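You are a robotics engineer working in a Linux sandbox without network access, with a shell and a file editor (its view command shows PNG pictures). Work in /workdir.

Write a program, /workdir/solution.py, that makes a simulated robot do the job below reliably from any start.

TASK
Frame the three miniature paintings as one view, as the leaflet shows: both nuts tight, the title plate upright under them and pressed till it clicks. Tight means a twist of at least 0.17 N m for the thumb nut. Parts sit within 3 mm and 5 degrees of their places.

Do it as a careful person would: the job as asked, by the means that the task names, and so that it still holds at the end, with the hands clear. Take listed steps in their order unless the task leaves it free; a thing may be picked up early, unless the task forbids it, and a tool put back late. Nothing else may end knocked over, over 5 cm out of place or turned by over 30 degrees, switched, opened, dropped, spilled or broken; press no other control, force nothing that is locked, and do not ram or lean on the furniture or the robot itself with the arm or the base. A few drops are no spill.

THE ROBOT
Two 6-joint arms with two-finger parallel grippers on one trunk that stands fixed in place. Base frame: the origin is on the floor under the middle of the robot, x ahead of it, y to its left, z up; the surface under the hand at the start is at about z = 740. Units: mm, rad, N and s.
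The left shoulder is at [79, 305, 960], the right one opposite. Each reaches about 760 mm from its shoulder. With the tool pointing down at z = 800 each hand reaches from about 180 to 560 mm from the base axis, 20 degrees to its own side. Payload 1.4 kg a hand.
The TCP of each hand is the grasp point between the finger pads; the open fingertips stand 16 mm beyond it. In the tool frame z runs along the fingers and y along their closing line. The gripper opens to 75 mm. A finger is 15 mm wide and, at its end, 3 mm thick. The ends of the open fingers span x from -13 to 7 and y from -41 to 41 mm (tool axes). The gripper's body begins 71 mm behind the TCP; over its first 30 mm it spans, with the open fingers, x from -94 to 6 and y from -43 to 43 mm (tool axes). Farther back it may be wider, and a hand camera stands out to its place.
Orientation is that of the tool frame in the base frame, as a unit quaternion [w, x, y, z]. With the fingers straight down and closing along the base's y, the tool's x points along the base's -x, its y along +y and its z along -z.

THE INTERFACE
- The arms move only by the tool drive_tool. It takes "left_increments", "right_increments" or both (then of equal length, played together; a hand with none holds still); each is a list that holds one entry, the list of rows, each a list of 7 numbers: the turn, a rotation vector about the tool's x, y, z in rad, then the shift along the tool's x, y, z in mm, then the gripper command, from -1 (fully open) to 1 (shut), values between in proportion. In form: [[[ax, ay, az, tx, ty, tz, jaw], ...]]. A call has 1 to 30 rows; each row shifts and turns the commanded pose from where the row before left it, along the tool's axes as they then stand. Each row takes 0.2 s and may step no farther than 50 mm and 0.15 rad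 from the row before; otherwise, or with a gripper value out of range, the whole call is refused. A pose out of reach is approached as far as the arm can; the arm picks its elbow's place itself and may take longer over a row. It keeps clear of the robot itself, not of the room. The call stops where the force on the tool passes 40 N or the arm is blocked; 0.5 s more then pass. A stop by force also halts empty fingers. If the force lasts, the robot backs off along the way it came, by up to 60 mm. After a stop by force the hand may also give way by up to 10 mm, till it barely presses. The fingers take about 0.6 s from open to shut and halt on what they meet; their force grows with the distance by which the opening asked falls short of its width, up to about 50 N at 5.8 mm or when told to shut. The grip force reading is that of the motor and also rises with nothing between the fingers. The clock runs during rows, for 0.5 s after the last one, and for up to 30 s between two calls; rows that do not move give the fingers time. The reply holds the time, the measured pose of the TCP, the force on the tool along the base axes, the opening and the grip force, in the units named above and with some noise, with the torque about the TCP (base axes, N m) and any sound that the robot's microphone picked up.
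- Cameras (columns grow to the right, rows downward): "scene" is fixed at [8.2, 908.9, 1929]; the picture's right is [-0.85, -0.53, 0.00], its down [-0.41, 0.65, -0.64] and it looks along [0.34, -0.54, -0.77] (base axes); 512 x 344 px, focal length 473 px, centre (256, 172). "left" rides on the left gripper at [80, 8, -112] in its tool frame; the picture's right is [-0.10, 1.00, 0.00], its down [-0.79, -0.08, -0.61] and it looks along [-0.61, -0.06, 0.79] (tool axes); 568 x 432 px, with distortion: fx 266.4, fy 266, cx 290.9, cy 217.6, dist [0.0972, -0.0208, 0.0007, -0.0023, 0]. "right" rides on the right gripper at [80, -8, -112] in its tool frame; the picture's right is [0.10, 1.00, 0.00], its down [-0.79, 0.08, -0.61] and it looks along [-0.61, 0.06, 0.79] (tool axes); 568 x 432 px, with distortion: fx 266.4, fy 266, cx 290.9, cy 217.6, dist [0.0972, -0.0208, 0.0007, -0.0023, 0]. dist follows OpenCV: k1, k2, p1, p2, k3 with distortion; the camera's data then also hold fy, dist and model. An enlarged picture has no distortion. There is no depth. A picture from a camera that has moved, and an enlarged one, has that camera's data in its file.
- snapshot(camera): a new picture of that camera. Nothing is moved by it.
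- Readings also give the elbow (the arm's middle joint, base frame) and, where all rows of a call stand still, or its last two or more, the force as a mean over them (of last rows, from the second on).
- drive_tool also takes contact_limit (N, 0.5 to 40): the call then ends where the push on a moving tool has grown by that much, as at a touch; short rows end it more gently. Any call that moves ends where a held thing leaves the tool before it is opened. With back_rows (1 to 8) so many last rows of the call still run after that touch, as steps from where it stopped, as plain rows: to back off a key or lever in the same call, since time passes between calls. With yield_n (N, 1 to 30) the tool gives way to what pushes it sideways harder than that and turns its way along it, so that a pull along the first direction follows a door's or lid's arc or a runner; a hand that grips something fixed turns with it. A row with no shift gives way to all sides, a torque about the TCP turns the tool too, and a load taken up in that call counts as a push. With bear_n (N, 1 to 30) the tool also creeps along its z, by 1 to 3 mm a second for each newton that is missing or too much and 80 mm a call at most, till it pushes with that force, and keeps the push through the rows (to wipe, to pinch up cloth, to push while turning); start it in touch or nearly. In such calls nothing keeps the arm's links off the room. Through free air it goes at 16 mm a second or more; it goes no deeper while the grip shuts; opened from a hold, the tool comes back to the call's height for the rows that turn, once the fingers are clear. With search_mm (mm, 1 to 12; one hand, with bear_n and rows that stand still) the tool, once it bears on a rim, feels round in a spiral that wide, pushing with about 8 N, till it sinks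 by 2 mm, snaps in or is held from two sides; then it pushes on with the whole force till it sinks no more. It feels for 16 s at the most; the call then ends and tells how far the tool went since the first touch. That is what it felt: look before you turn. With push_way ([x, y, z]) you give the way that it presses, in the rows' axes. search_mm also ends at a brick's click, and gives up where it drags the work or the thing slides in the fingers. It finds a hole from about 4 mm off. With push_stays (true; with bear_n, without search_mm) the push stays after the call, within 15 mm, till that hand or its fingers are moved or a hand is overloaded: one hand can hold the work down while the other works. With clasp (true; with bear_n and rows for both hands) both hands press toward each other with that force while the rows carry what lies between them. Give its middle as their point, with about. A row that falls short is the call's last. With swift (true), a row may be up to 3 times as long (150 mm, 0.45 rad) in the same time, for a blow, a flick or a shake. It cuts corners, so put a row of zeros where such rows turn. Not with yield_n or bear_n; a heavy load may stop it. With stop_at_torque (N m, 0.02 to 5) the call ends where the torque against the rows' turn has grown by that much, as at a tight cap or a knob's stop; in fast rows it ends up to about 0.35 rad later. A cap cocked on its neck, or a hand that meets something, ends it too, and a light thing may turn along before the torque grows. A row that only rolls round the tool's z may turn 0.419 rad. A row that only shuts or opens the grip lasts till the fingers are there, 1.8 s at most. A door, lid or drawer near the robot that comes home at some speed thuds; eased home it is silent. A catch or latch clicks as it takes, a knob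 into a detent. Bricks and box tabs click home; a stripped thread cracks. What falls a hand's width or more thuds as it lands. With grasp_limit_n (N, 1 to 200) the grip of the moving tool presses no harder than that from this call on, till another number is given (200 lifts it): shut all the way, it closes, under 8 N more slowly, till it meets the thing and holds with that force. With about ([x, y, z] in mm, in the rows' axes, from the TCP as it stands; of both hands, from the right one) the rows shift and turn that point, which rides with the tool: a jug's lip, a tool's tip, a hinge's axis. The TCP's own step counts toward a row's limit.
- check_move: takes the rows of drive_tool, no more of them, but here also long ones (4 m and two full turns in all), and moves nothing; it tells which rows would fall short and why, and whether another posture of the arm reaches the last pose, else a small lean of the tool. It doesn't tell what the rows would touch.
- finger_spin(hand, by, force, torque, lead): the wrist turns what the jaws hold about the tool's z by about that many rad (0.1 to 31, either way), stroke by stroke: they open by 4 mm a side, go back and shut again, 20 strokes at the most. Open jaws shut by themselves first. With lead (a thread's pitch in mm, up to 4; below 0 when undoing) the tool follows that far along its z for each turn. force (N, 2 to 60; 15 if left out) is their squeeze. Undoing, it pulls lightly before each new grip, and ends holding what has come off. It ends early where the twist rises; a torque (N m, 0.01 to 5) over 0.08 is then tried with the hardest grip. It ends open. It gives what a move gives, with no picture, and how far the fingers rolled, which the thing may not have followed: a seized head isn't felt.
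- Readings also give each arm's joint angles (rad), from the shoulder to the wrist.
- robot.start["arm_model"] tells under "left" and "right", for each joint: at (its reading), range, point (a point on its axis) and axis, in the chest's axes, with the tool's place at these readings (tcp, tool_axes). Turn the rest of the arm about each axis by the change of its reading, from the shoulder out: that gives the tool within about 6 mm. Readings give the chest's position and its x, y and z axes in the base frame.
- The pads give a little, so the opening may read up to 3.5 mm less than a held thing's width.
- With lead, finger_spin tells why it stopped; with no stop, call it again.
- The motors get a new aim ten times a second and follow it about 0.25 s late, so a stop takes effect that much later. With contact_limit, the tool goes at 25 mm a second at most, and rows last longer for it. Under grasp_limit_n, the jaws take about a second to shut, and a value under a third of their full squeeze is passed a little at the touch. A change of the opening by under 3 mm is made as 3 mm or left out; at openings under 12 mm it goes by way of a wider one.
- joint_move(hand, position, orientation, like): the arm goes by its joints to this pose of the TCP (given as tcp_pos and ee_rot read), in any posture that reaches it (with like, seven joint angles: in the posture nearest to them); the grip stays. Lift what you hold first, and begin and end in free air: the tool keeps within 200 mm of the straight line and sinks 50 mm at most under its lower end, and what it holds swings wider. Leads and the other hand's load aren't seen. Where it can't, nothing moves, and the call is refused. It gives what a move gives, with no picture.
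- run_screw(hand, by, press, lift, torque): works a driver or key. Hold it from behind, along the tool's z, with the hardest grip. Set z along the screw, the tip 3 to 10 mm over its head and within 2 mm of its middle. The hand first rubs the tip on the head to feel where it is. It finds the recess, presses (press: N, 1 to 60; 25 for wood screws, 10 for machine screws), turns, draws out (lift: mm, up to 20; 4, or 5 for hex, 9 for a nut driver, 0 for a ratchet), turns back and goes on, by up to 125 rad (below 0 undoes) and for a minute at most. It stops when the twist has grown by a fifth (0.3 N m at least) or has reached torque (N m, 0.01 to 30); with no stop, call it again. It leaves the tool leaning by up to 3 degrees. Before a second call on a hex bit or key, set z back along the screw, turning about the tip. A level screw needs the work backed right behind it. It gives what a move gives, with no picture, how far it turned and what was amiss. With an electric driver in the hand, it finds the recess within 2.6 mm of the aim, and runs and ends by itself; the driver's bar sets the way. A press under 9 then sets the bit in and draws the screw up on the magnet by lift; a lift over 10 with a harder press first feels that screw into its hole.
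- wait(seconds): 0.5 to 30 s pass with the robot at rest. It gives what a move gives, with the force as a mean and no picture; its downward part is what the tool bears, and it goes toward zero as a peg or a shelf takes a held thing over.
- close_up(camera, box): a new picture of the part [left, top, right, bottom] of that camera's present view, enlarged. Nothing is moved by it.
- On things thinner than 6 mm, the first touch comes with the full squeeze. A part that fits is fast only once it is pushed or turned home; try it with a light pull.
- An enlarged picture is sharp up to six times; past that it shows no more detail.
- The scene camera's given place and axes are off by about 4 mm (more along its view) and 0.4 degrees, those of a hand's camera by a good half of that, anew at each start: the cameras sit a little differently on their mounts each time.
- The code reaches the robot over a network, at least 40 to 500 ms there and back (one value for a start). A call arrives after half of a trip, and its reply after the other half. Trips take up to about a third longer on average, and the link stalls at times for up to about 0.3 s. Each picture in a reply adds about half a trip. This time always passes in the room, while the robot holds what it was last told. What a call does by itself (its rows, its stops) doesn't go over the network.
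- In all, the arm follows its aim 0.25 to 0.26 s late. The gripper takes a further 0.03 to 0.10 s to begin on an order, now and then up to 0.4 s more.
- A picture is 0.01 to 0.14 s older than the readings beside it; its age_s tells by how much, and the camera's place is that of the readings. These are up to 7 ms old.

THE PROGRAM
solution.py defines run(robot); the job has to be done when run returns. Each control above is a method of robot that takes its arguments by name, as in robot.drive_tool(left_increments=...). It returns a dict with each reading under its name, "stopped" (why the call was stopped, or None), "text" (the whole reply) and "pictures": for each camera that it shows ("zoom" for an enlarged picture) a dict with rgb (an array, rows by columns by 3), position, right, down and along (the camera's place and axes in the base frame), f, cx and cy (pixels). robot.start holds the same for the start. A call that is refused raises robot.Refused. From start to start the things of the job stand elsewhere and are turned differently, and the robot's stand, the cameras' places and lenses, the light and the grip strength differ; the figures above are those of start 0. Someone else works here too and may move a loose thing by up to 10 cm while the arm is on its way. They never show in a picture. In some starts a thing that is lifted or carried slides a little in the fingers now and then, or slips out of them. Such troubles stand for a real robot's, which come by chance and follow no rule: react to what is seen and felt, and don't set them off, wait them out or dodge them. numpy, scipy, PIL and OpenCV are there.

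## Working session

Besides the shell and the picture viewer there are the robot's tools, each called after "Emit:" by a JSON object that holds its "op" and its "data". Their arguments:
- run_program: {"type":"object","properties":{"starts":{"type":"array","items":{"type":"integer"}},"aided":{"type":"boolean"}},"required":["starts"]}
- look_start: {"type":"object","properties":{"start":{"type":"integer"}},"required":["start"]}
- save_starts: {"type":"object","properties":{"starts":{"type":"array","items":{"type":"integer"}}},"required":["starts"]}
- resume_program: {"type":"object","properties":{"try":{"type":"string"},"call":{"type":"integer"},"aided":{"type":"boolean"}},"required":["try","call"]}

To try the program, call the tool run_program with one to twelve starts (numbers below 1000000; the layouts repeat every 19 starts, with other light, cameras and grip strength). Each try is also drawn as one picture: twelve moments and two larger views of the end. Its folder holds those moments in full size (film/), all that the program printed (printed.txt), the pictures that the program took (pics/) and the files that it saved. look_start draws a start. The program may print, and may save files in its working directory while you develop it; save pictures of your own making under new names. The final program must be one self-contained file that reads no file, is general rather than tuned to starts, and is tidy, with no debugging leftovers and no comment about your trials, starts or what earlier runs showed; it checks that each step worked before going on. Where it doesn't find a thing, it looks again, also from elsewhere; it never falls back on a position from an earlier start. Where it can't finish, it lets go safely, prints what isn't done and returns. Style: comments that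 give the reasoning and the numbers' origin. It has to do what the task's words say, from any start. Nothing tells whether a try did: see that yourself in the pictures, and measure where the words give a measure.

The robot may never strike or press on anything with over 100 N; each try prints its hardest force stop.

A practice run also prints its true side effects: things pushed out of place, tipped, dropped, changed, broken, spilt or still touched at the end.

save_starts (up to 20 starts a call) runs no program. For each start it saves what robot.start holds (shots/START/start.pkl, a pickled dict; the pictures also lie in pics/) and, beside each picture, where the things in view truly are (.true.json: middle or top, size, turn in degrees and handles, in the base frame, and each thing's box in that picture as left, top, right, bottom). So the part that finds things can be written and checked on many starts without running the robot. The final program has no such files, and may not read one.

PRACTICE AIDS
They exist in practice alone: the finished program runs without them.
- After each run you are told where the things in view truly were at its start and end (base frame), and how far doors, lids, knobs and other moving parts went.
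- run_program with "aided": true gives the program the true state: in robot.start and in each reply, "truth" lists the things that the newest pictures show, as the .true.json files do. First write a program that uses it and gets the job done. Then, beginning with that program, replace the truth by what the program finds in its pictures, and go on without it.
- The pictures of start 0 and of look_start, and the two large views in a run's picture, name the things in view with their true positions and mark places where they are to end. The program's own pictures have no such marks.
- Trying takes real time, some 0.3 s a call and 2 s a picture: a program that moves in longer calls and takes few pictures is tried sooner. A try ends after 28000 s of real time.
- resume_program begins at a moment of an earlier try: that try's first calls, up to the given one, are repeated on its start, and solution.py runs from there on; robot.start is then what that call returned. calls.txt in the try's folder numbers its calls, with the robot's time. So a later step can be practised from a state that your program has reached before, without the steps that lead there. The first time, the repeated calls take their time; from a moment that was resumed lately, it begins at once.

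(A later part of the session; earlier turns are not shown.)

```bash
cd /workdir; cat src/c_vision.py
```

```text
# ---------------------------------------------------------------------------------------------
# Seeing. A thing is a union of convex solids. Its pose is found by laying the edges that it
# should show over the picture and sliding them onto the colour steps that are there.

# Typical colours in even light. Only the direction of a step between two of them is used, in
# log-chroma, which a camera's colour cast and exposure leave alone. None: colour not foreseeable.
PAINTS = dict(table=(112, 160, 135), wood=(228, 197, 145), card=(208, 205, 197), rail=(130, 80, 60),
              brass=(160, 130, 35), steel=(170, 175, 185), white=(235, 235, 235), yellow=(245, 210, 60),
              blue=(50, 110, 210), green=(50, 160, 65), sky=None, hole=None, mirror=None, finger=None)
PAINT = {name: i for i, name in enumerate(PAINTS)}
CHROMA = unit(np.array([[1, -1, 0], [0.5, 0.5, -1]])).T


def log_colour(rgb):
    return np.log(np.asarray(rgb, np.float32) + 20)  # the offset keeps the grain of dark pixels small


def shear(rgb):
    """Log-chroma (u, v). v runs from blue to yellow; u from green to red, sheared so that sun and shade share it."""
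    return log_colour(rgb) @ (CHROMA @ [[1, 0], [-0.3, 1]]).astype(np.float32)


TINT = np.array([log_colour(c) @ CHROMA if c else (np.nan, np.nan) for c in PAINTS.values()])
WARM = [PAINT[name] for name in ('wood', 'card', 'rail')]  # these never look as green as the table


class Solid:
    """The convex hull of some points. Each edge is kept with the normals of its two faces."""

    def __init__(self, points, paint):
        points = np.array(points, float)
        hull = ConvexHull(points)
        self.paint = paint
        self.points = points[hull.vertices]
        self.planes = hull.equations[np.unique(hull.equations.round(4) + 0.0, axis=0, return_index=True)[1]]
        self.middle = (points.min(0) + points.max(0)) / 2
        self.radius = length(points - self.middle).max()
        found = []
        for i, (corners, beside) in enumerate(zip(hull.simplices, hull.neighbors)):
            for k in range(3):
                a, b = hull.equations[i, :3], hull.equations[beside[k], :3]
                if beside[k] > i and a @ b < 0.9999:
                    found.append([points[corners[k - 1]], points[corners[k - 2]], a, b])
        self.edges = np.array(found).reshape(-1, 4, 3)


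def box(x, y, size, low, high, paint, bevel=0.0):
    levels = (low, 0), (high - bevel, 0), (high, bevel)
    return Solid([(x + i * (size[0] / 2 - b), y + j * (size[1] / 2 - b), z)
                  for z, b in levels for i in (-1, 1) for j in (-1, 1)], paint)


def peg(x, y, width, low, high, paint, bevel=(0.0, 0.0), sides=16):
    levels = (low, 0), (high - bevel[1], 0), (high, bevel[0])
    grow = 2 / (1 + np.cos(np.pi / sides))  # the polygon's mean radius is then the circle's
    return Solid([(x + grow * (width / 2 - b) * np.cos(a), y + grow * (width / 2 - b) * np.sin(a), z)
                  for z, b in levels for a in np.arange(sides) * 2 * np.pi / sides], paint)


def block(low, high):
    """A box to keep clear of: its pose and half its size."""
    return shift(*np.add(low, high) / 2), np.subtract(high, low) / 2


class Shape:
    def __init__(self, solids, blocks=None):
        self.solids = solids
        self.blocks = blocks or [block(s.points.min(0), s.points.max(0)) for s in solids if np.ptp(s.points[:, 2]) > 2]
        self.edges = np.concatenate([s.edges for s in solids])
        points = np.concatenate([s.points for s in solids])
        self.low, self.high = points.min(0), points.max(0)
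        self.corners = np.array(list(itertools.product(*zip(self.low, self.high))))


def cast(rays, bodies):
    """Distance, paint, normal and body number of what unit rays from the origin hit first.
    Behind all bodies lies the table."""
    n = len(rays)
    distance, paint = np.full(n, 1e6), np.full(n, PAINT['table'])
    normal, body = np.zeros((n, 3)), np.full(n, -1)
    for number, (shape, T) in enumerate(bodies):
        origin, ways = inv(T)[:3, 3], rays @ T[:3, :3]
        for solid in shape.solids:
            to = solid.middle - origin
            i = np.flatnonzero(to @ to - (ways @ to) ** 2 < solid.radius ** 2)
            if not len(i):
                continue
            rate = ways[i] @ solid.planes[:, :3].T + 1e-12
            t = -(solid.planes[:, :3] @ origin + solid.planes[:, 3]) / rate
            entries = np.where(rate < 0, t, -1e9)
            face, entry = entries.argmax(1), entries.max(1)
            hit = (entry < np.where(rate > 0, t, 1e9).min(1)) & (entry > 0) & (entry < distance[i])
            i = i[hit]
            distance[i], paint[i], body[i] = entry[hit], PAINT[solid.paint], number
            normal[i] = solid.planes[face[hit], :3] @ T[:3, :3].T
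    return distance, paint, normal, body


class View:
    """A picture, the pose of its camera, and a mask of what the gripper hides."""

    def __init__(self, picture, arm=None):
        self.picture, self.arm = picture, arm
        rgb = np.asarray(picture['rgb'])
        self.height, self.width = rgb.shape[:2]
        self.f = picture['f']
        self.image = cv2.GaussianBlur(rgb.astype(np.float32), (0, 0), 0.7)
        self.free = np.ones(rgb.shape[:2], np.float32)
        u, _, v = np.linalg.svd(np.array([picture[k] for k in ('right', 'down', 'along')], float).T)
        self.pose = shift(*picture['position'])
        self.pose[:3, :3] = u @ v

    def pixels(self, points):
        """Where points given in the camera's frame lie in the picture."""
        p, z = self.picture, np.maximum(points[..., 2], 1.0)
        x, y = points[..., 0] / z, points[..., 1] / z
        if p.get('dist') is not None:
            k1, k2, p1, p2, k3 = p['dist']
            r = np.minimum(x * x + y * y, 2.5)  # the lens model folds back beyond the picture's corners
            g = 1 + r * (k1 + r * (k2 + r * k3))
            x, y = x * g + 2 * p1 * x * y + p2 * (r + 2 * x * x), y * g + p1 * (r + 2 * y * y) + 2 * p2 * x * y
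        return np.stack([p['cx'] + p['f'] * x, p['cy'] + p.get('fy', p['f']) * y], -1) - 0.5

    def project(self, points):
        return self.pixels(apply(inv(self.pose), points))

    def sample(self, uv, image=None):
        """Values at a table (rows, columns, 2) of pixel places; 0 outside the picture."""
        uv = np.clip(uv, -9, 9999).astype(np.float32)
        return cv2.remap(self.image if image is None else image, uv[..., 0], uv[..., 1], cv2.INTER_LINEAR)

    def shows(self, uv):
        if not uv.size:
            return np.zeros(uv.shape[:-1], bool)
        return self.sample(np.atleast_3d(uv.T).T if uv.ndim < 3 else uv, self.free).reshape(uv.shape[:-1]) > 0.99

    def hide(self, hulls, margin):
        """Masks convex hulls given in the camera's frame, with a margin in pixels."""
        mask = np.zeros(self.free.shape, np.uint8)
        for points in hulls:
            points = (points[:, None] + points).reshape(-1, 3) / 2  # midpoints follow the lens's bend
            uv = np.clip(self.pixels(points[points[:, 2] > 15]), -9000, 9000)
            if len(uv):
                cv2.fillConvexPoly(mask, cv2.convexHull(uv.astype(np.int32)), 1)
        self.free[cv2.distanceTransform(1 - mask, cv2.DIST_L2, 3) <= margin] = 0


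class Outline:
    """Points, some `gap` pixels apart, on the edges that a shape shows among other bodies."""

    def __init__(self, view, shape, T, others, gap):
        bodies = [(s, inv(view.pose) @ M) for s, M in [(shape, T), *others]]
        M = bodies[0][1]
        a, b = apply(M, shape.edges[:, 0]), apply(M, shape.edges[:, 1])
        n1, n2 = shape.edges[:, 2] @ M[:3, :3].T, shape.edges[:, 3] @ M[:3, :3].T
        seen1, seen2 = (a * n1).sum(1) < 0, (a * n2).sum(1) < 0
        keep = (seen1 ^ seen2) | (seen1 & seen2 & ((n1 * n2).sum(1) < 0.5))  # silhouettes and sharp creases
        a, b = a[keep], b[keep]
        nearest = np.maximum(np.minimum(a[:, 2], b[:, 2]), 90)
        counts = np.clip(np.ceil(2 * length(b - a) * view.f / nearest / gap), 1, 600).astype(int)
        edge = np.repeat(np.arange(len(a)), counts)
        step = (b - a)[edge] / counts[edge, None]
        X = a[edge] + step * (np.arange(len(edge)) - (np.cumsum(counts) - counts)[edge] + 0.5)[:, None]
        uv, along = view.pixels(X), view.pixels(X + step / 2) - view.pixels(X - step / 2)
        run = np.cumsum(np.minimum(length(along) / gap * np.where(counts[edge] > 2, 1, 1.5), 1))
        keep = (np.diff(np.floor(run), prepend=0) > 0) & (X[:, 2] > 20)
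        keep[keep] = view.shows(uv[keep])
        X, uv, along, step = X[keep], uv[keep], unit(along[keep]), step[keep]
        across = np.stack([-along[:, 1], along[:, 0]], 1)

        # Two rays, just either side of each point, tell if it is in sight and what meets there.
        ray, far, spread = unit(X), length(X), 1.2 / view.f
        side = unit(np.cross(ray, step))
        side *= spread * np.sign(((view.pixels(X + side) - uv) * across).sum(1))[:, None]
        (da, db), (pa, pb), (na, nb), (ba, bb) = (
            np.split(v, 2) for v in cast(unit(np.concatenate([ray + side, ray - side])), bodies))
        slack = 6 * spread * far + 0.3
        own = ((ba == 0) & (abs(da - far) < slack)) | ((bb == 0) & (abs(db - far) < slack))
        marked = (pa != pb) | ((na * nb).sum(1) < 0.6) | (abs(da - db) > 2 * slack + 2)
        horizon = ((pa == PAINT['sky']) | (pb == PAINT['sky'])) & (ba == bb) & ((na * nb).sum(1) > 0.6)  # not straight
        keep = own & marked & ~horizon & (np.minimum(da, db) > far - slack)
        tint = np.nan_to_num(TINT[pa] - TINT[pb])[keep]
        self.view, self.gap = view, gap
        self.points, self.uv, self.across = apply(inv(M), X[keep]), uv[keep], across[keep]
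        self.tint = unit(tint) * (length(tint) > 0.12)[:, None]
        on_table = (pa == PAINT['table']) | (pb == PAINT['table'])
        self.warm_side = (on_table * (1 * np.isin(pa, WARM) - np.isin(pb, WARM)))[keep]
        self.weight = np.where(pa == pb, 0.4, 1.0)[keep]  # mere shading is the weaker witness
        if keep.any():  # and glare on both sides of an edge is next to none
            sides = view.sample(self.uv[:, None] + self.across[:, None] * np.c_[[-2.5, 2.5]])
            self.weight[(np.median(sides, axis=-1) > 247).all(1)] *= 0.2

    def response(self, a, b, which=slice(None)):
        """How much the step from colours b to colours a (points, tries, 3) is the one foreseen."""
        step = log_colour(a) - log_colour(b)
        light, colour = abs(step.mean(-1)), step @ CHROMA.astype(np.float32)
        tint = self.tint[which, None]
        along = (colour * tint).sum(-1)
        # A step in brightness alone, as at a shadow's edge, counts little where a colour step is due.
        return np.where(tint.any(-1), np.maximum(along + np.minimum(0.35 * light, 0.03 + abs(along)), 0),
                        0.6 * np.hypot(light, length(colour)))

    def steps(self, reach):
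        """Offsets and strengths (0..1) of the five best colour steps across each point."""
        offsets = np.arange(-reach - 1, reach + 2.0)
        line = self.uv[:, None] + offsets[:, None] * self.across[:, None]
        aside = self.across[:, None, ::-1] * [1, -1] * self.gap / 3
        colours = sum(self.view.sample(line + k * aside) for k in (-1, 0, 1)) / 3
        free = self.view.shows(line)
        r = self.response(colours[:, 2:], colours[:, :-2]) * (free[:, 2:] & free[:, :-2])
        before, here, after = r[:, :-2], r[:, 1:-1], r[:, 2:]
        strength = np.where((here >= before) & (here > after), here, 0)
        if self.view.arm.table_green is not None:  # a shadow's edge or a plank's joint has the table on both sides
            warmth = np.clip((shear(colours)[..., 0] - self.view.arm.table_green) / 0.06, 0.1, 1)
            side = self.warm_side[:, None]
            strength *= np.where(side > 0, warmth[:, 4:], np.where(side < 0, warmth[:, :-4], 1))
        strength = np.maximum(strength - 0.7 * np.median(r, axis=1, keepdims=True), 0)  # less the grain
        place = offsets[2:-2] + 0.5 * (before - after) / np.minimum(before - 2 * here + after, -1e-9)
        best = np.argsort(-strength, 1)[:, :5]
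        place, s = np.take_along_axis(place, best, 1), np.take_along_axis(strength, best, 1)
        return place, s * s / (s * s + 0.05 ** 2) * np.sqrt(np.minimum(s / 0.3, 1))

    def jacobian(self, T, pivot):
        """Pixels that each point moves across its edge for a twist of the pivot frame."""
        small = np.array([1e-2] * 3 + [1e-4] * 3)
        moved = inv(self.view.pose) @ pivot @ twist(np.vstack([np.zeros(6), np.diag(small)])) @ inv(pivot) @ T
        uv = self.view.pixels(apply(moved, self.points))
        return ((uv[1:] - uv[0]) * self.across).sum(-1).T / small


class Fit:
    """pose; score, the share of the foreseen edges that are there; support, their number;
    info, the information that they give on a twist of the pivot frame."""

    def __init__(self, pose, score=0.0, support=0.0, info=None, outlines=(), hits=None):
        self.pose, self.score, self.support, self.info = pose, score, support, info
        self.outlines, self.hits = outlines, hits


def refine(views, shape, T, spread, others=(), pivot=None, start=None, reaches=(12, 6, 3), gap=6):
    """The pose near T that fits best. spread: how far it may be off along the pivot's six axes."""
    pivot = T if pivot is None else pivot
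    prior = np.diag(np.asarray(spread, float) ** -2)
    pose = T if start is None else start
    for reach in reaches:
        outlines = [o for o in (Outline(v, shape, pose, others, gap) for v in views) if len(o.uv)]
        if not outlines:
            return Fit(pose)
        so_far = untwist(inv(pivot) @ pose @ inv(T) @ pivot)
        frame = pivot @ twist(so_far)
        J = np.concatenate([o.jacobian(pose, frame) for o in outlines])
        weight = np.concatenate([o.weight for o in outlines])
        place, strength = (np.concatenate(v) for v in zip(*[o.steps(reach + 3) for o in outlines]))
        d = np.zeros(6)
        # Each point is drawn to the steps near it; "near" narrows as the fit settles.
        for near in np.geomspace(reach / 2, max(reach / 6, 0.6), 6):
            off = place - (J @ d)[:, None]
            pull = strength * np.exp(-0.5 * (off / near) ** 2)
            total = pull.sum(1)
            weighted = J.T * (weight * total / (total + 0.08) / (2 * near) ** 2)
            info = weighted @ J
            d += np.linalg.solve(info + prior, weighted @ ((pull * off).sum(1) / (total + 1e-9)) - prior @ (so_far + d))
        pose = frame @ twist(d) @ inv(frame) @ pose
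    hits = (strength * np.exp(-0.5 * (place - (J @ d)[:, None]) ** 2)).max(1)
    return Fit(pose, weight @ hits / weight.sum(), weight @ hits, info, outlines, hits)


def search(view, shape, T, offsets, others=(), pivot=None, keep=3, blur=2.0):
    """The few best, and clearly different, of the poses T moved by twists of the pivot."""
    pivot = T if pivot is None else pivot
    outline = Outline(view, shape, T, others, 10)
    if len(outline.uv) < 5:
        return []
    some = np.linspace(0, len(outline.uv) - 1, min(140, len(outline.uv))).astype(int)
    image = cv2.GaussianBlur(view.image, (0, 0), 0.7 * blur)
    poses = pivot @ twist(offsets) @ inv(pivot) @ T
    across, scores, marks = outline.across[some, None] * blur, [], []
    for batch in np.array_split(poses, len(poses) // 2000 + 1):
        uv = view.pixels(apply(inv(view.pose) @ batch, outline.points[some])).swapaxes(0, 1)
        a, b = uv + across, uv - across
        r = outline.response(view.sample(a, image), view.sample(b, image), some) * (view.shows(a) & view.shows(b))
        scores.append(outline.weight[some] @ (r / (r + 0.1)))
        marks.append(uv[::len(uv) // 8 + 1])
    scores, marks, best = np.concatenate(scores), np.concatenate(marks, 1), []
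    while len(best) < keep and scores.max() > 0:
        k = scores.argmax()
        best.append(poses[k])
        scores[length(marks - marks[:, k:k + 1]).mean(0) < 3 * blur] = 0
    return best


def planar(reach, step, angles=(0.0,)):
    """Twists that cover a square of the xy plane, each with the given turns about z."""
    side = np.arange(-reach, reach + 1e-6, step)
    x, y, angle = grid(side, side, angles)
    return np.stack([x, y, 0 * x, 0 * x, 0 * x, angle], -1)
```

```bash
cd /workdir; cat src/d_shapes.py src/e_arm.py
```

```text
# ---------------------------------------------------------------------------------------------
# The things, as measured in close pictures. Each has its origin in the middle of its underside.

# The board's x runs from the left painting to the right one, its y from the title to the sky.
BOARD_TOP, SEAT = 14.0, 14.8  # the board's edge, and the level at which parts lie on it
STUD_X, STUD_TOP, DOWEL_Y, DOWEL_TOP = 140.0, 47.6, 54.0, 37.0
BLOCK_X, BLOCK_TOP = 76.0, 22.3


def board_shape():
    solids = [box(0, 0, (341.7, 169.9), 0, 5.7, 'wood', 0.5), box(0, 0, (302, 130), 5.7, BOARD_TOP, 'card')]
    solids += [box(k * BLOCK_X, 0, (49.2, 29.2), BOARD_TOP, BLOCK_TOP, 'wood', 1.5) for k in (-1, 0, 1)]
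    for i in (-1, 1):
        solids.append(peg(i * STUD_X, 0, 5.4, BOARD_TOP, STUD_TOP, 'brass', (1, 2)))
        for j in (-1, 1):
            solids += [peg(i * STUD_X, j * DOWEL_Y, 7.6, BOARD_TOP, DOWEL_TOP, 'wood', (1.1, 2.5)),
                       box(i * 159.3, j * 58.2, (15.6, 46), 5.7, 12.3, 'wood', 0.5),
                       box(i * 136.3, j * 73.3, (30, 15.6), 5.7, 12.3, 'wood', 0.5),
                       peg(i * 159, j * 73, 6, 12.3, 12.8, 'steel')]
    return Shape(solids, [block((-171, -85, 0), (171, 85, BOARD_TOP))] +
                 [block(s.points.min(0), s.points.max(0)) for s in solids if s.points[:, 2].max() > BOARD_TOP])


BOARD = board_shape()

RAIL_WIDTH, RAIL_HEIGHT, LAP = 22.0, 20.0, 10.0


def hole(x, width, z):
    return peg(x, 0, width, z - 0.5, z + 0.05, 'hole')


def long_rail(marked):
    solids = [box(0, 0, (302, RAIL_WIDTH), 0, LAP, 'rail'), box(0, 0, (258, RAIL_WIDTH), LAP, RAIL_HEIGHT, 'rail')]
    solids += [hole(i * STUD_X, 9, LAP) for i in (-1, 1)]
    if marked:
        solids += [box(0, 0, (24, 15), 19.5, RAIL_HEIGHT + 0.1, 'white')] + [hole(x, 5, RAIL_HEIGHT) for x in (-17, 17)]
    return Shape(solids)


PLAIN_RAIL, MARKED_RAIL = long_rail(False), long_rail(True)
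SHORT_RAIL = Shape([box(0, 0, (130, RAIL_WIDTH), LAP, RAIL_HEIGHT, 'rail'), box(0, 0, (86, RAIL_WIDTH), 0, LAP, 'rail'),
                    hole(0, 6.8, RAIL_HEIGHT)] + [hole(j * DOWEL_Y, 9, RAIL_HEIGHT) for j in (-1, 1)])
# The green painting's sky has the table's hue, so only brightness marks its edges.
PAINTINGS = {paint: Shape([box(0, 0, (70, 50), 0, 16, paint)] + [box(0, 18, (70, 14), 15.9, 16.05, 'sky')] * (paint == 'green'))
             for paint in ('yellow', 'blue', 'green')}
NUT = Shape([peg(0, 0, 23.3, 3.4, 13.95, 'brass', (0.7, 1.6), 24), peg(0, 0, 21.9, 13, 14, 'mirror', sides=24),
             peg(0, 0, 12, 0, 3.4, 'brass'), hole(0, 6.7, 14)])
THREAD, PITCH = 6.0, 1.0  # a nut drops onto its stud until it is this far from the rail
# The plate shares its rest's frame, so that its pins end 10 mm over its origin.
REST = Shape([box(0, 0, (70, 40), 0, 4.3, 'wood', 0.5), box(0, 0, (54, 10.8), 4.3, 16, 'wood', 0.5)])
PLATE = Shape([box(0, 0, (47.9, 14.8), 16, 20, 'brass')] + [peg(x, 0, 4, 10, 16, 'brass') for x in (-17, 17)])
PLATE_ON_REST = Shape(REST.solids + PLATE.solids[:1])
# The thick strokes of the plate's lettering, THE BAY: x and y of both ends.
TITLE = [(-15.2, -2.5, -15.2, 2.5), (-17, 2.5, -13.4, 2.5), (-11, -2.5, -11, 2.5), (-7.2, -2.5, -7.2, 2.5),
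         (-4.5, -2.5, -4.5, 2.5), (2.8, -2.5, 2.8, 2.5), (5.6, 2, 6, -2), (10, 2.2, 12, -2.5),
         (13.3, 2.5, 15, -0.3), (15, -0.3, 15, -2.5)]
# The leaflet stands like a tent; its origin is in the middle of its front foot.
LEAFLET = Shape([Solid([(i * 211.5, y, z) for i in (-1, 1) for y, z in ((0, 0), (0, 2), (149, 262), (200, 0))], 'card')],
                [(turn(0, -30 * DEG) @ shift(0, 85, 151), np.array([215, 88, 154]))])
# The shelf that carries the arms, in the base frame, with the room around it that the robot keeps free.
SHELF = Shape([box(-22, 0, (420, 900), 822, 925, 'steel')] + [box(59, y, (130, 130), 905, 1010, 'steel') for y in (-305, 305)])

# A finger's sections from its tip back, in the tool's frame: z, x from, x to, y from, y to
# (y from the pad's face outward).
FINGER = [(16, -4.7, 7.2, 0, 2.85), (-6, -29.9, 7, 1.75, 6.9), (-45, -66.1, 7, 4.6, 33.2), (-64, -92, 7, 4.6, 33.2)]


def finger_hulls(opening):
    """Three hulls for each finger, the two tips first."""
    return [np.array([(x, side * (opening / 2 + y), z) for z, back, front, inner, outer in FINGER[k:k + 2]
                      for x in (back, front) for y in (inner, outer)])
            for k in range(len(FINGER) - 1) for side in (-1, 1)]


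PAD = shift(1, 0, 10)  # the middle of the pads' ends, which do the gripping
GRIPPER_BODY = np.array(list(itertools.product((-94, 7), (-66, 66), (-59, -112))), float)
# ---------------------------------------------------------------------------------------------
# An arm, with a model of how its readings differ from the truth. The world frame is the
# board's: its origin on the table under the board's middle, x to the right, y away from the robot.

TABLE_HEIGHT = 740.0
OFFSETS, SAG, FOOT, MOUNT = slice(0, 6), slice(6, 12), slice(12, 18), slice(18, 24)
# Expected size of the errors. The joints' zero points are off, most at the wrist; joints sag
# (rad per N m); the foot's place is free, as the board defines the frame; the camera sits off.
ERROR_MEAN = np.r_[np.zeros(6), np.array([0, 0.03, 0.03, 0.3, 0.55, 0]) * DEG, np.zeros(12)]
ERROR_SPREAD = np.r_[np.array([0.3, 0.8, 0.8, 3, 3, 3]) * DEG, np.array([1e-3, 0.06, 0.06, 0.25, 0.3, 1e-3]) * DEG,
                     50, 50, 25, 0.3 * DEG, 0.9 * DEG, 5 * DEG, 2.4, 2.4, 2.4, [0.25 * DEG] * 3]
UNEXPLAINED = np.diag([0.5] * 3 + [0.12 * DEG] * 3) ** 2  # what such a model leaves over, at the tool


class Arm:
    def __init__(self, robot, name):
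        self.robot, self.name = robot, name
        start = robot.start
        model = start['arm_model'][name]
        chest = np.array(start['chest position']).round()
        self.foot = shift(*(chest + np.r_[model['point'][0][:2], model['point'][1][2]]))
        self.stand = turn(2, np.pi / 2) @ shift(-500, 0, -TABLE_HEIGHT) @ self.foot  # until the board is found
        self.outward = np.sign(self.foot[1, 3])
        self.take(start)
        self.aim = self.foot @ forward(self.q)  # the commanded pose, from which the rows count
        self.jaw = 75.0
        self.bias = np.zeros(6)  # what the joints are told beyond their aim, against friction and sag
        self.load = None  # the thing in the fingers and the grasp, as last seen
        self.taken = None  # the grasp as it was at first: with the thing squared by the pads, and without
        self.table_green = None  # the table's hue in this arm's camera
        self.mount = inv(self.aim) @ View(start['pictures'][name]).pose
        self.errors = ERROR_MEAN.copy()
        self.prior_mean, self.prior_info = ERROR_MEAN.copy(), np.diag(ERROR_SPREAD ** -2)
        self.sightings = []
        self.lens = self.view(start['pictures'][name])  # the plain view, with the open fingers masked
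        self.parked = False

    # ----- readings and the error model

    def take(self, reply):
        a, s = reply[self.name + '_joint angles'], -self.outward
        self.q = np.array([s * a[0], a[1], a[3], a[4], s * (np.pi / 2 - a[5]), -s * a[6]])
        self.opening = reply[self.name + '_opening']
        self.reply = reply

    def tool_at(self, q, errors=None):
        e = self.errors if errors is None else errors
        return self.stand @ twist(e[FOOT]) @ forward(q + e[OFFSETS] + e[SAG] * weight_torques(q))

    def camera_in_tool(self, errors=None):
        return twist((self.errors if errors is None else errors)[MOUNT]) @ self.mount

    @property
    def pose(self):
        return self.tool_at(self.q)

    @property
    def base(self):
        return self.stand @ twist(self.errors[FOOT])

    def joints(self, T):
        """The readings at which the tool is truly at T, or as near as the joints allow."""
        true = inverse(inv(self.base) @ T)[0]
        q = true - self.errors[OFFSETS] - self.errors[SAG] * weight_torques(true)
        q[..., 2] = np.maximum(q[..., 2], FOREARM_BEND + 0.03)  # a straight elbow is singular
        return np.clip(q, JOINT_LOW, JOINT_HIGH)

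    def room(self, T):
        """How far poses are from the arm's limits: mm of stretch, a degree of a joint counting as 2."""
        q, stretch = inverse(inv(self.base) @ T)
        margin = np.minimum(*[np.minimum(v - JOINT_LOW, JOINT_HIGH - v) for v in (q, q - self.errors[OFFSETS])])
        return np.minimum(stretch, 2 * margin.min(-1) / DEG)

    def learn(self, view, fit, pivot):
        """Takes in a fit of the board, which truly lies at the origin, and refits the model."""
        info = np.linalg.inv(np.linalg.inv(fit.info + 1e-4 * np.eye(6)) + UNEXPLAINED)
        self.sightings.append((view.q, inv(fit.pose) @ view.pose, inv(view.pose) @ pivot, np.linalg.cholesky(info)))
        q, cameras, pivots, roots = (np.array(v) for v in zip(*self.sightings))

        def misfit(e):
            off = untwist(inv(cameras @ pivots) @ self.tool_at(q, e) @ self.camera_in_tool(e) @ pivots)
            return np.einsum('nij,ni->nj', roots, off)

        for turn_number in range(4):
            r = misfit(self.errors)
            J = np.stack([misfit(self.errors + d) - r for d in np.diag(ERROR_SPREAD * 1e-4)], -1) / (ERROR_SPREAD * 1e-4)
            # From the second round on, a sighting that disagrees with the rest counts for little.
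            trust = 1 / (1 + (turn_number > 0) * (r * r).sum(1) / 30)
            self.errors = self.errors - np.linalg.solve(
                np.einsum('n,nia,nib->ab', trust, J, J) + self.prior_info,
                np.einsum('n,nia,ni->a', trust, J, r) + self.prior_info @ (self.errors - self.prior_mean))
        self.misfit = length(misfit(self.errors))

    def fit_fingers(self, view):
        """Measures how the camera sits on the gripper from where the open fingers show."""
        fingers, tool = Shape([Solid(h, 'finger') for h in finger_hulls(view.opening)[:4]]), self.tool_at(view.q)
        fits = [refine([view], fingers, tool, ERROR_SPREAD[MOUNT], start=guess, reaches=(10, 6, 4, 3))
                for guess in search(view, fingers, tool, planar(9, 0.5), keep=2, blur=3)]
        fit = max(fits, key=lambda f: f.score, default=Fit(tool))
        show_fit(fit, 'fingers')  #dev
        if fit.score < 0.25:
            return False
        self.errors[MOUNT] = self.prior_mean[MOUNT] = untwist(inv(fit.pose) @ tool)
        known = np.linalg.inv(fit.info + self.prior_info[MOUNT, MOUNT]) + np.diag([0.4] * 3 + [0] * 3) ** 2
        self.prior_info[MOUNT, MOUNT] = np.linalg.inv(known)
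        return True

    # ----- pictures

    def place(self, view):
        view.pose = self.tool_at(view.q) @ self.camera_in_tool()
        return view

    def view(self, picture, masked=True):
        view = View(picture, self)
        self.q = view.q = inverse(inv(self.foot) @ view.pose @ inv(self.mount))[0]
        view.opening = self.opening
        if masked:
            to_camera = inv(self.camera_in_tool())
            view.hide([apply(to_camera, h) for h in finger_hulls(self.opening) + [GRIPPER_BODY]], 2 + view.f / 90)
        note_view(view)  #dev
        return self.place(view)

    def snapshot(self):
        return self.view(self.robot.snapshot(camera=self.name)['pictures'][self.name])

    def close_up(self, points, most=4.0, masked=True):
        """An enlarged picture of the part of the view that holds these points."""
        size = np.array([self.lens.width, self.lens.height], float)
        uv = np.clip(self.lens.pixels(apply(inv(self.pose @ self.camera_in_tool()), points)), 0, size)
        half = size / 2 * np.clip(((np.ptp(uv, axis=0) + 24) / size).max(), 1 / most, 0.8)
        middle = np.clip((uv.min(0) + uv.max(0)) / 2, half, size - half)
        reply = self.robot.close_up(camera=self.name, box=np.r_[middle - half, middle + half].tolist())
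        return self.view(reply['pictures']['zoom'], masked)

    # ----- motion

    def send(self, aims, jaws=None, **options):
        """Drives through commanded poses, one to a row. Returns why it stopped early, or None."""
        jaws = np.full(len(aims), self.jaw) if jaws is None else jaws
        self.parked = False
        aims = np.concatenate([[self.aim], aims])
        steps = untwist(inv(aims[:-1]) @ aims[1:])
        size = np.maximum(length(steps[:, :3]) / 49, length(steps[:, 3:]) / 0.147)  # in a row's limits
        counts = (size / (3 if options.get('swift') else 1) + 1).astype(int)
        aims = np.concatenate([a @ twist(np.arange(1, n + 1)[:, None] / n * step) for a, step, n in zip(aims, steps, counts)])
        jaws = np.repeat(jaws, counts)
        for i in range(0, len(aims), 30):
            part = aims[i:i + 30]
            steps = untwist(inv(np.concatenate([[self.aim], part[:-1]])) @ part)
            rows = np.c_[steps[:, 3:], steps[:, :3], 1 - np.clip(jaws[i:i + 30], 0, 75) / 37.5]
            self.take(self.robot.drive_tool(**{self.name + '_increments': [rows.tolist()]}, **options))
            self.aim, self.jaw = part[-1], jaws[i:i + 30][-1]
            note_call(self, rows, options)  #dev
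            short = re.search(r'out of reach.*short by ([\d.]+) mm', self.reply['text'])
            trouble = self.reply['stopped'] or (short and float(short[1]) > 4 and short[0])
            if trouble:  # the next rows then count from where the arm got to
                self.aim, self.bias = self.foot @ forward(self.q), np.zeros(6)
                return trouble
        return None

    def follow(self, path, speed=40.0, jaw=None, rest=0, **options):
        """Drives through a list of joint readings, `speed` mm a row at most, easing in and out."""
        path = np.vstack([inverse(inv(self.foot) @ self.aim)[0], path])
        path = np.vstack([np.linspace(a, b, int(abs(b - a).max() / 0.03) + 1, endpoint=False)
                          for a, b in zip(path, path[1:])] + [path[-1]])
        poses = forward(path)
        steps = untwist(inv(poses[:-1]) @ poses[1:])
        # 350 mm to the radian keeps a row's turn under the limit of 0.15 rad at any speed used.
        way = np.r_[0, np.cumsum(np.maximum(length(steps[:, :3]), 350 * length(steps[:, 3:])) + 1e-9)]
        count = int(way[-1] / speed + 0.999) + 2 * (way[-1] > speed)
        pace = np.minimum(np.minimum(np.arange(count) + 1, count - np.arange(count)), 3) if count else np.ones(1)
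        marks = np.r_[np.cumsum(pace) / pace.sum() * way[-1], [way[-1]] * rest]
        aims = self.foot @ forward(np.stack([np.interp(marks, way, v) for v in path.T], -1))
        return self.send(aims, None if jaw is None else np.full(len(aims), float(jaw)), **options)

    @property
    def target(self):
        """The true pose that the arm was last sent to."""
        return self.tool_at(inverse(inv(self.foot) @ self.aim)[0] - self.bias)

    def within_reach(self, T):
        """Poses that are too far out, drawn in toward the arm's foot."""
        for _ in range(2):
            short = np.maximum(3 - inverse(inv(self.base) @ T)[1], 0)
            way = unit((self.base[:3, 3] - T[..., :3, 3]) * [1, 1, 0]) * short[..., None]
            T = shift(way[..., 0], way[..., 1]) @ T
        return T

    def glide(self, *poses, speed=12.0, **options):
        """Moves in straight lines through true poses."""
        path = [a @ twist(np.linspace(0, 1, 9)[1:, None] * untwist(inv(a) @ b)) for a, b in zip((self.target,) + poses, poses)]
        return self.follow(self.joints(np.concatenate(path)) + self.bias, speed, **options)

    def steer(self, poses, **options):
        """Drives through true poses, one to a row."""
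        return self.send(self.foot @ forward(self.joints(poses.reshape(-1, 4, 4)) + self.bias), **options)

    def miss(self, T, points):
        """How far points of the tool are from where they are at T: the most sideways, and each in height."""
        off = apply(self.pose, points) - apply(T, points)
        return length(off[:, :2]).max(), off[:, 2]

    def height(self, T):
        """How much higher the pads are than at T."""
        return self.miss(T, [PAD[:3, 3]])[1][0]

    def miss_by(self, change):
        return length((forward(self.q + change) - forward(self.q))[:3, 3])

    def arrive(self, T, within, points=((0, 0, 10),), tries=4):
        """Comes down to T until these points of the tool are within so much, sideways and in height.
        Joints stick and then jump, so small nudges do not work. Coming down anew each time, they
        trail alike each time, and a further descent has none of them to turn round."""
        for attempt in range(tries):
            if self.glide(shift(z=10) @ T, T, speed=5):
                return False
            aside, up = self.miss(T, points)
            say('arrive', (apply(self.pose, points) - apply(T, points)).mean(0), '%.1f' % aside)  #dev
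            if aside < within[0] and abs(up.mean()) < within[1]:
                return True
            if attempt + 1 < tries:
                self.bias = self.bias + (0.7 if attempt else 1) * (self.joints(T) - self.q)
                self.bias /= max(abs(self.bias).max() / (6 * DEG), self.miss_by(self.bias) / 14, 1)  # in case it is blocked
        return False

    def push(self, T, force, point=(0, 0, 10), sway=0.0):
        """Pushes straight down with a point of a tool that is held up at T. Merely aiming lower
        would push outward, too, by half as much and more, and that jams.
        With a sway (mm) the hand circles and turns to and fro meanwhile, to feel for an opening.
        The soft arm drags a part along only while it presses lightly, so the push grows from nothing."""
        q = self.joints(T)
        lean = force_torques(q, point, self.base[:3, :3].T @ -UP * force) / STIFFNESS
        path = [q + lean / 2]
        if sway:
            angle, pads = np.arange(26) * 2 * np.pi / 7, shift(*apply(T, point))
            circle = shift(sway * np.cos(angle), sway * np.sin(angle)) @ pads @ turn(2, sway / 200 * np.sin(1.4 * angle)) @ inv(pads) @ T
            path = self.joints(circle) + np.linspace(0, 1, len(angle))[:, None] * lean
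        return self.send(self.foot @ forward(np.vstack([path, q + lean, q + lean]) + self.bias))

    def relax(self):
        """Stops pushing, so that the hand stays where it is when it lets go."""
        self.follow([self.q + self.bias / 2])

    def grip(self, opening, **options):
        """Opens or shuts the fingers; a row that does only this lasts until they are there."""
        self.send(self.aim[None], np.array([float(opening)]), **options)
```

```bash
cd /workdir; cat src/f_table.py src/g_things.py
```

```text
# ---------------------------------------------------------------------------------------------
# A map of the table's colours, from any number of views, in which things are looked for.

# Each colour's log-chroma less the table's in the same picture: middle (u, v) and spread (u, v).
COLOURS = dict(table=(0, 0, 0.04, 0.09), card=(0.16, 0, 0.035, 0.08), wood=(0.18, 0.21, 0.035, 0.08),
               rail=(0.27, 0.23, 0.045, 0.13), brass=(0.11, 0.5, 0.05, 0.14), yellow=(-0.03, 0.9, 0.08, 0.28),
               blue=(-0.03, -0.6, 0.08, 0.22), green=(-0.34, 0.1, 0.11, 0.11))
COLOUR = {name: i for i, name in enumerate(COLOURS)}
TABLE_CHROMA = np.array([-0.16, 0.03])  # before a camera's colour cast, which adds up to 0.1


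def table_chroma(view):
    """The table's colour in a view: the commonest one near to what is expected."""
    all_over, chroma = shear(view.image[::4, ::4][view.free[::4, ::4] > 0]), TABLE_CHROMA
    for spread in (0.06, 0.12), (0.04, 0.08), (0.03, 0.06):
        weight = np.exp(-0.5 * (((all_over - chroma) / spread) ** 2).sum(1))
        chroma = (weight @ all_over + 30 * chroma) / (weight.sum() + 30)
    return chroma.astype(np.float32)


def colour_shares(view, rgb):
    """How much each of these colours from a view belongs to each entry of COLOURS."""
    table = np.array(list(COLOURS.values()), np.float32)
    off = (((shear(rgb) - table_chroma(view))[..., None, :] - table[:, :2]) / table[:, 2:]) ** 2
    share = np.exp(-0.5 * off.sum(-1))
    share[rgb.min(-1) > 245] = np.eye(len(COLOURS))[COLOUR['card']]  # glare has no colour cast
    return share / (share.sum(-1, keepdims=True) + 0.01)


class TableMap:
    CELL = 2.5

    def __init__(self, views, middle=(0, 50), reach=(800, 470), height=12.0):
        self.origin = np.subtract(middle, reach)
        x, y = np.meshgrid(*(o + np.arange(0, 2 * r, self.CELL) for o, r in zip(self.origin, reach)))
        self.places = np.stack([x, y, 0 * x + height], -1)
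        self.weight, shares = np.zeros(x.shape, np.float32), np.zeros(x.shape + (len(COLOURS),), np.float32)
        for view in views:
            ray = self.places - view.pose[:3, 3]
            steep = -ray[..., 2] / length(ray)
            uv = view.project(self.places)
            seen = view.shows(uv) & (steep > 0.3) & (unit(ray) @ view.pose[:3, 2] > 0.5)
            # Steep and near views count most: in slanting ones a thing's height smears it.
            weight = (steep ** 3 * np.minimum(view.f / length(ray), 1.2))[seen] ** 2
            shares[seen] += weight[:, None] * colour_shares(view, view.sample(uv)[seen])
            self.weight[seen] += weight
        self.seen = (self.weight > 0).astype(np.float32)
        self.shares = shares / (self.weight[..., None] + 1e-12)

    def share(self, *names):
        return sum(self.shares[..., COLOUR[n]] for n in names)

    def covered(self, shape, T, margin=0.0):
        local = apply(inv(T), self.places)[..., :2]
        return ((local > shape.low[:2] - margin) & (local < shape.high[:2] + margin)).all(-1)

    def match(self, inside, ground, size, angles, keep=2, back=np.inf):
        """Scores and poses of rectangles that are `inside` within and have `ground` around them,
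        up to `back` along their own y."""
        wide = (int(min(size) / self.CELL) + 24,) * 2
        rows, columns = np.nonzero((cv2.blur(inside, (3, 3)) > 0.4) & (cv2.blur(ground, wide) > 0.15))
        if not len(rows):
            return []
        crop = np.s_[max(rows.min() - 20, 0):rows.max() + 20, max(columns.min() - 20, 0):columns.max() + 20]
        half = int((np.hypot(*size) / 2 + 24) / self.CELL)
        x, y = np.meshgrid(*[np.arange(-half, half + 1) * self.CELL] * 2)
        best, best_angle = np.zeros(inside[crop].shape, np.float32), np.zeros(inside[crop].shape)

        def mean(values, mask):
            # What has not been seen counts as a third of a miss.
            kernel = (mask / mask.sum()).astype(np.float32)
            total, seen = (cv2.filter2D(v[crop], -1, kernel, borderType=cv2.BORDER_CONSTANT) for v in (values, self.seen))
            return total / (seen + (1 - seen) / 3)

        for angle in angles:
            c, s = np.cos(angle), np.sin(angle)
            out = np.maximum(abs(c * x + s * y) - size[0] / 2, abs(c * y - s * x) - size[1] / 2)
            around = (out > 8) & (out < 20) & (c * y - s * x < back)
            score = mean(inside, out < 0) * np.minimum(mean(ground, around) / 0.9, 1.05)
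            best_angle[score > best] = angle
            best = np.maximum(best, score)
        found, places = [], self.places[crop]
        for _ in range(keep):
            k = np.unravel_index(best.argmax(), best.shape)
            found.append((best[k], shift(*places[k][:2]) @ turn(2, best_angle[k])))
            local = abs(apply(inv(found[-1][1]), places)[..., :2])
            best[(local < np.array(size) * [0.8, 0.9]).all(-1)] = 0
        return found
# ---------------------------------------------------------------------------------------------
# The parts, and how they are told apart and located in pictures.

HERE, HALF_TURN = np.eye(4), turn(2, np.pi)
ON_TABLE = [8, 8, 1.0, 0.006, 0.006, 0.15]  # how far off a thing seen in the map may be, along its six axes


# How a part is handled:
#   width, open   its width between the pads, and the opening to come down with
#   floor, bite   how high over its origin the fingertips end, and how far down its sides they must reach
#   spins         the number of ways round in which it can be taken
#   spots         places along its x, the best first, counted away from the camera; final_spots: for putting it in
#   cant          how far (degrees) the hand may tip across it to take it
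#   roll          how far it may be tipped that way while it is put in, by the play of its guides
#   entry         how far over its seat it meets what guides it; guides: the x of the points that do
#   play          how far it may lie from its place once it is on its guides
Grip = namedtuple('Grip', 'width open floor bite spins spots final_spots cant roll entry guides play', defaults=(2.2,))
PAINTING_GRIP = Grip(50, 62, 4, 5, 2, (0, -12, 12, -22, 22), (0, -12, 12), 12, 12, BLOCK_TOP - SEAT, (-25, 25), 3.6)
# A long rail is put on with one of its holes in the camera's view, which ends 85 mm from the pads.
LONG_GRIP = Grip(22, 34, 4, 7, 2, (0, -30, 30, -60, 60, -90, 90, -115, 115), (-70, -85, -105), 24, 12,
                 DOWEL_TOP - SEAT, (-STUD_X, STUD_X))
SHORT_GRIP = Grip(22, 34, 4, 7, 2, (0, -18, 18, -34, 34, -52, 52), (0, -18, 18, -34), 24, 0, STUD_TOP - SEAT, (-30, 30))
NUT_GRIP = Grip(24, 40, 3.5, 4, 24, (0,), (0,), 0, 0, STUD_TOP - SEAT - RAIL_HEIGHT - THREAD, (0,))
# The plate is held so high that the fingertips are still over the rail when its pins are in.
PLATE_GRIP = Grip(15, 27, 16.2, 1, 2, (0, -12, 12), (0, -8, 8), 0, 8, 6, (-17, 17))


class Thing:
    """colours and size: how it shows in the map. goal: its place in the frame, if it has one.
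    alike: the turns about z that change nothing about it."""

    def __init__(self, name, shape, colours, size, grip=None, goal=None, alike=(0.0,)):
        self.name, self.shape, self.colours, self.size, self.grip, self.goal = name, shape, colours, size, grip, goal
        self.alike = turn(2, np.array(alike))
        self.pose, self.placed = None, False
        self.last_seen = np.zeros(3)  # where to look for it first once it is lost
        self.just_found = False  # nothing has happened since it was last searched for
        self.turned = None  # how far a nut has been screwed on
        self.failures = []  # the arms and tool poses with which it could not be taken or put in

    def grudge(self, arm, tools):
        """A cost on tool poses like those that have failed."""
        return sum(4 * np.exp(-(length(untwist(inv(T) @ tools) / ([50] * 3 + [0.4] * 3))) ** 2)
                   for failed, T in self.failures if failed is arm)


def all_things():
    """In the order in which they are looked for: small brass ones last, as others show brass, too."""
    both_ways, seat, top = (0, np.pi), shift(z=SEAT), shift(z=SEAT + RAIL_HEIGHT)
    sides = ('left', -STUD_X), ('right', STUD_X)
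    things = [Thing(name, shape, ('rail', 'brass'), (302, 26), LONG_GRIP, seat @ shift(0, y), both_ways)
              for name, shape, y in (('plain rail', PLAIN_RAIL, DOWEL_Y), ('marked rail', MARKED_RAIL, -DOWEL_Y))]
    things += [Thing(colours[0] + ' painting', PAINTINGS[colours[0]], colours, (70, 50), PAINTING_GRIP, seat @ shift(x))
               for colours, x in ((('yellow', 'brass'), -BLOCK_X), (('blue',), 0), (('green',), BLOCK_X))]
    things += [Thing('plate', PLATE_ON_REST, ('wood', 'brass'), (70, 42), PLATE_GRIP, top @ shift(0, -DOWEL_Y, -16))]
    things += [Thing(side + ' rail', SHORT_RAIL, ('rail',), (130, 24), SHORT_GRIP, seat @ shift(x) @ turn(2, np.pi / 2), both_ways)
               for side, x in sides]
    things += [Thing(side + ' nut', NUT, ('brass',), (22, 22), NUT_GRIP, top @ shift(x))
               for side, x in sides]
    return {thing.name: thing for thing in things}


def best_views(views, shape, T, count):
    """The views that show the most of a shape's outline."""
    near = [v for v in views if v.shows(v.project(apply(T, shape.corners))).any()]
    return sorted(near, key=lambda v: -len(Outline(v, shape, T, (), 6).uv))[:count]


def colours_at(views, points):
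    """Log-colours (rows, columns, 3) of upward faces at these points, and how well each was seen."""
    total, weight = np.zeros(points.shape), np.zeros(points.shape[:2]) + 1e-9
    for view in views:
        ray, uv = view.pose[:3, 3] - points, view.project(points)
        rgb = view.sample(uv)
        w = view.shows(uv) * (view.f * ray[..., 2] / length(ray) ** 2) ** 2 * np.where(rgb.max(-1) > 252, 0.1, 1)
        total, weight = total + w[..., None] * log_colour(rgb), weight + w
    return total / weight[..., None], weight


def patch_colour(views, T, xs, ys, z):
    colours, weight = colours_at(views, apply(T, np.stack(np.broadcast_arrays(xs, np.c_[ys], z), -1)))
    return (colours * weight[..., None]).sum((0, 1)) / weight.sum() if weight.max() > 1e-6 else np.full(3, np.nan)


def label_contrast(views, T):
    """How much bluer than its brown a long rail is in the middle, where the marked one is white; NaN if unseen."""
    middle, beside = (patch_colour(views, T, xs, [-3, 0, 3], RAIL_HEIGHT) for xs in ([-6, -3, 0, 3, 6], [-45, -35, 35, 45]))
    return (middle - beside) @ [-1, 0, 1]


def sky_up(views, thing, T):
    """Above 0 if a painting's strip along its +y edge is the paler one, as each one's sky is."""
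    top, bottom = (patch_colour(views, T, np.arange(-30, 31, 3), k * np.arange(15, 23), 16) for k in (1, -1))
    return np.nan_to_num((bottom - top) @ CHROMA @ unit(TINT[PAINT[thing.colours[0]]]))


def title_up(views, T):
    """Above 0 if the plate's lettering, which is less yellow than its brass, matches better upright."""
    cell = 0.2
    x, y = np.meshgrid(np.arange(-100, 101) * cell, np.arange(-25, 26) * cell)
    yellow = (colours_at(views, apply(T, np.stack([x, y, 0 * x + 20], -1)))[0] @ CHROMA[:, 1]).astype(np.float32)
    letters = np.zeros(x.shape, np.float32)
    for stroke in np.reshape(TITLE, (-1, 2, 2)):
        cv2.line(letters, *((stroke - (x[0, 0], y[0, 0])) / cell).round().astype(int).tolist(), -1, 5)
    yellow, letters = (cv2.GaussianBlur(v, (0, 0), 1) - cv2.GaussianBlur(v, (0, 0), 10) for v in (yellow, letters))
    upright, inverted = (cv2.matchTemplate(v, letters[5:-5, 5:-5], cv2.TM_CCOEFF_NORMED).max() for v in (yellow, yellow[::-1, ::-1]))
    say('title %.2f %.2f' % (upright, inverted))  #dev
    return upright - inverted


def uprightness(views, thing, T):
    """Below 0 if a thing that has a top and a bottom looks turned by half a turn from T."""
    return sky_up(views, thing, T) if thing.grip is PAINTING_GRIP else title_up(views, T) if thing.grip is PLATE_GRIP else 0


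def find_leaflet(views):
    table = TableMap(views, (0, 200), (500, 220), 3)
    white = table.share('card') * ~table.covered(BOARD, np.eye(4), 8)
    # Its white lower margin lies close above the table; behind that, the map shows its front smeared out.
    for score, T in table.match(white, table.share('table'), (420, 24), np.arange(-44, 45, 2) * DEG, 1, back=0):
        if score > 0.5:
            return refine(views, LEAFLET, T @ shift(0, -10), [6, 6, 0.3, 0.003, 0.003, 0.02], reaches=(12, 6), gap=12).pose
    return None


def locate(thing, views, table, others):
    """The fit of a thing on the table where the map shows one like it, apart from the other bodies."""
    taken = np.any([table.covered(shape, T, 5) for shape, T in others], axis=0)
    inside, ground = table.share(*thing.colours) * ~taken, np.maximum(table.share('table'), taken * table.seen)
    step = min(14.0 / thing.size[0], 0.13)
    fits = []
    for score, T in table.match(inside, ground, thing.size, np.arange(0, 0.1 if thing.shape is NUT else np.pi, step)):
        seen = best_views(views, thing.shape, T, 3) if score > 0.3 else []
        for T in [T, T @ HALF_TURN][:1 + (thing.shape is PAINTINGS['green'])] if seen else []:
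            for start in search(seen[0], thing.shape, T, planar(12, 1.5, np.linspace(-1.5, 1.5, 7) * step), keep=2):
                fits.append(refine(seen, thing.shape, T, ON_TABLE, start=start, reaches=(8, 5, 3)))
                fits[-1].map_score = score  #dev
    apart = [f for f in fits if taken[table.covered(thing.shape, f.pose)].mean() < 0.3]
    return max(apart, key=lambda f: f.score, default=Fit(None))


def fit_near(view, shape, T, others, slack, spread=ON_TABLE, pivot=None):
    """The fit of a shape that is up to `slack` mm from T across the pivot's z."""
    shown = Outline(view, shape, T, others, 10).points
    if len(shown) < 5:
        return Fit(T)
    scale = view.f / length(apply(inv(view.pose) @ T, shown)).mean()  # pixels to the mm
    step = max(slack / 7, 2 / scale)
    angles = np.arange(-3, 4) * min(step / length(shown - shown.mean(0)).max(), spread[5] / 2) if shape is not NUT else (0.0,)
    middle = (T if pivot is None else pivot).copy()
    middle[:3, 3] = apply(T, shown.mean(0))
    starts = search(view, shape, T, planar(slack, step, angles), others, middle, 2, max(step * scale * 0.7, 2)) + [T]
    reaches = np.geomspace(max(2 * scale, 1.5 * step * scale, 6), 3, 4).round()
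    return max((refine([view], shape, T, spread, others, pivot, start, reaches) for start in starts), key=lambda f: f.support)
```

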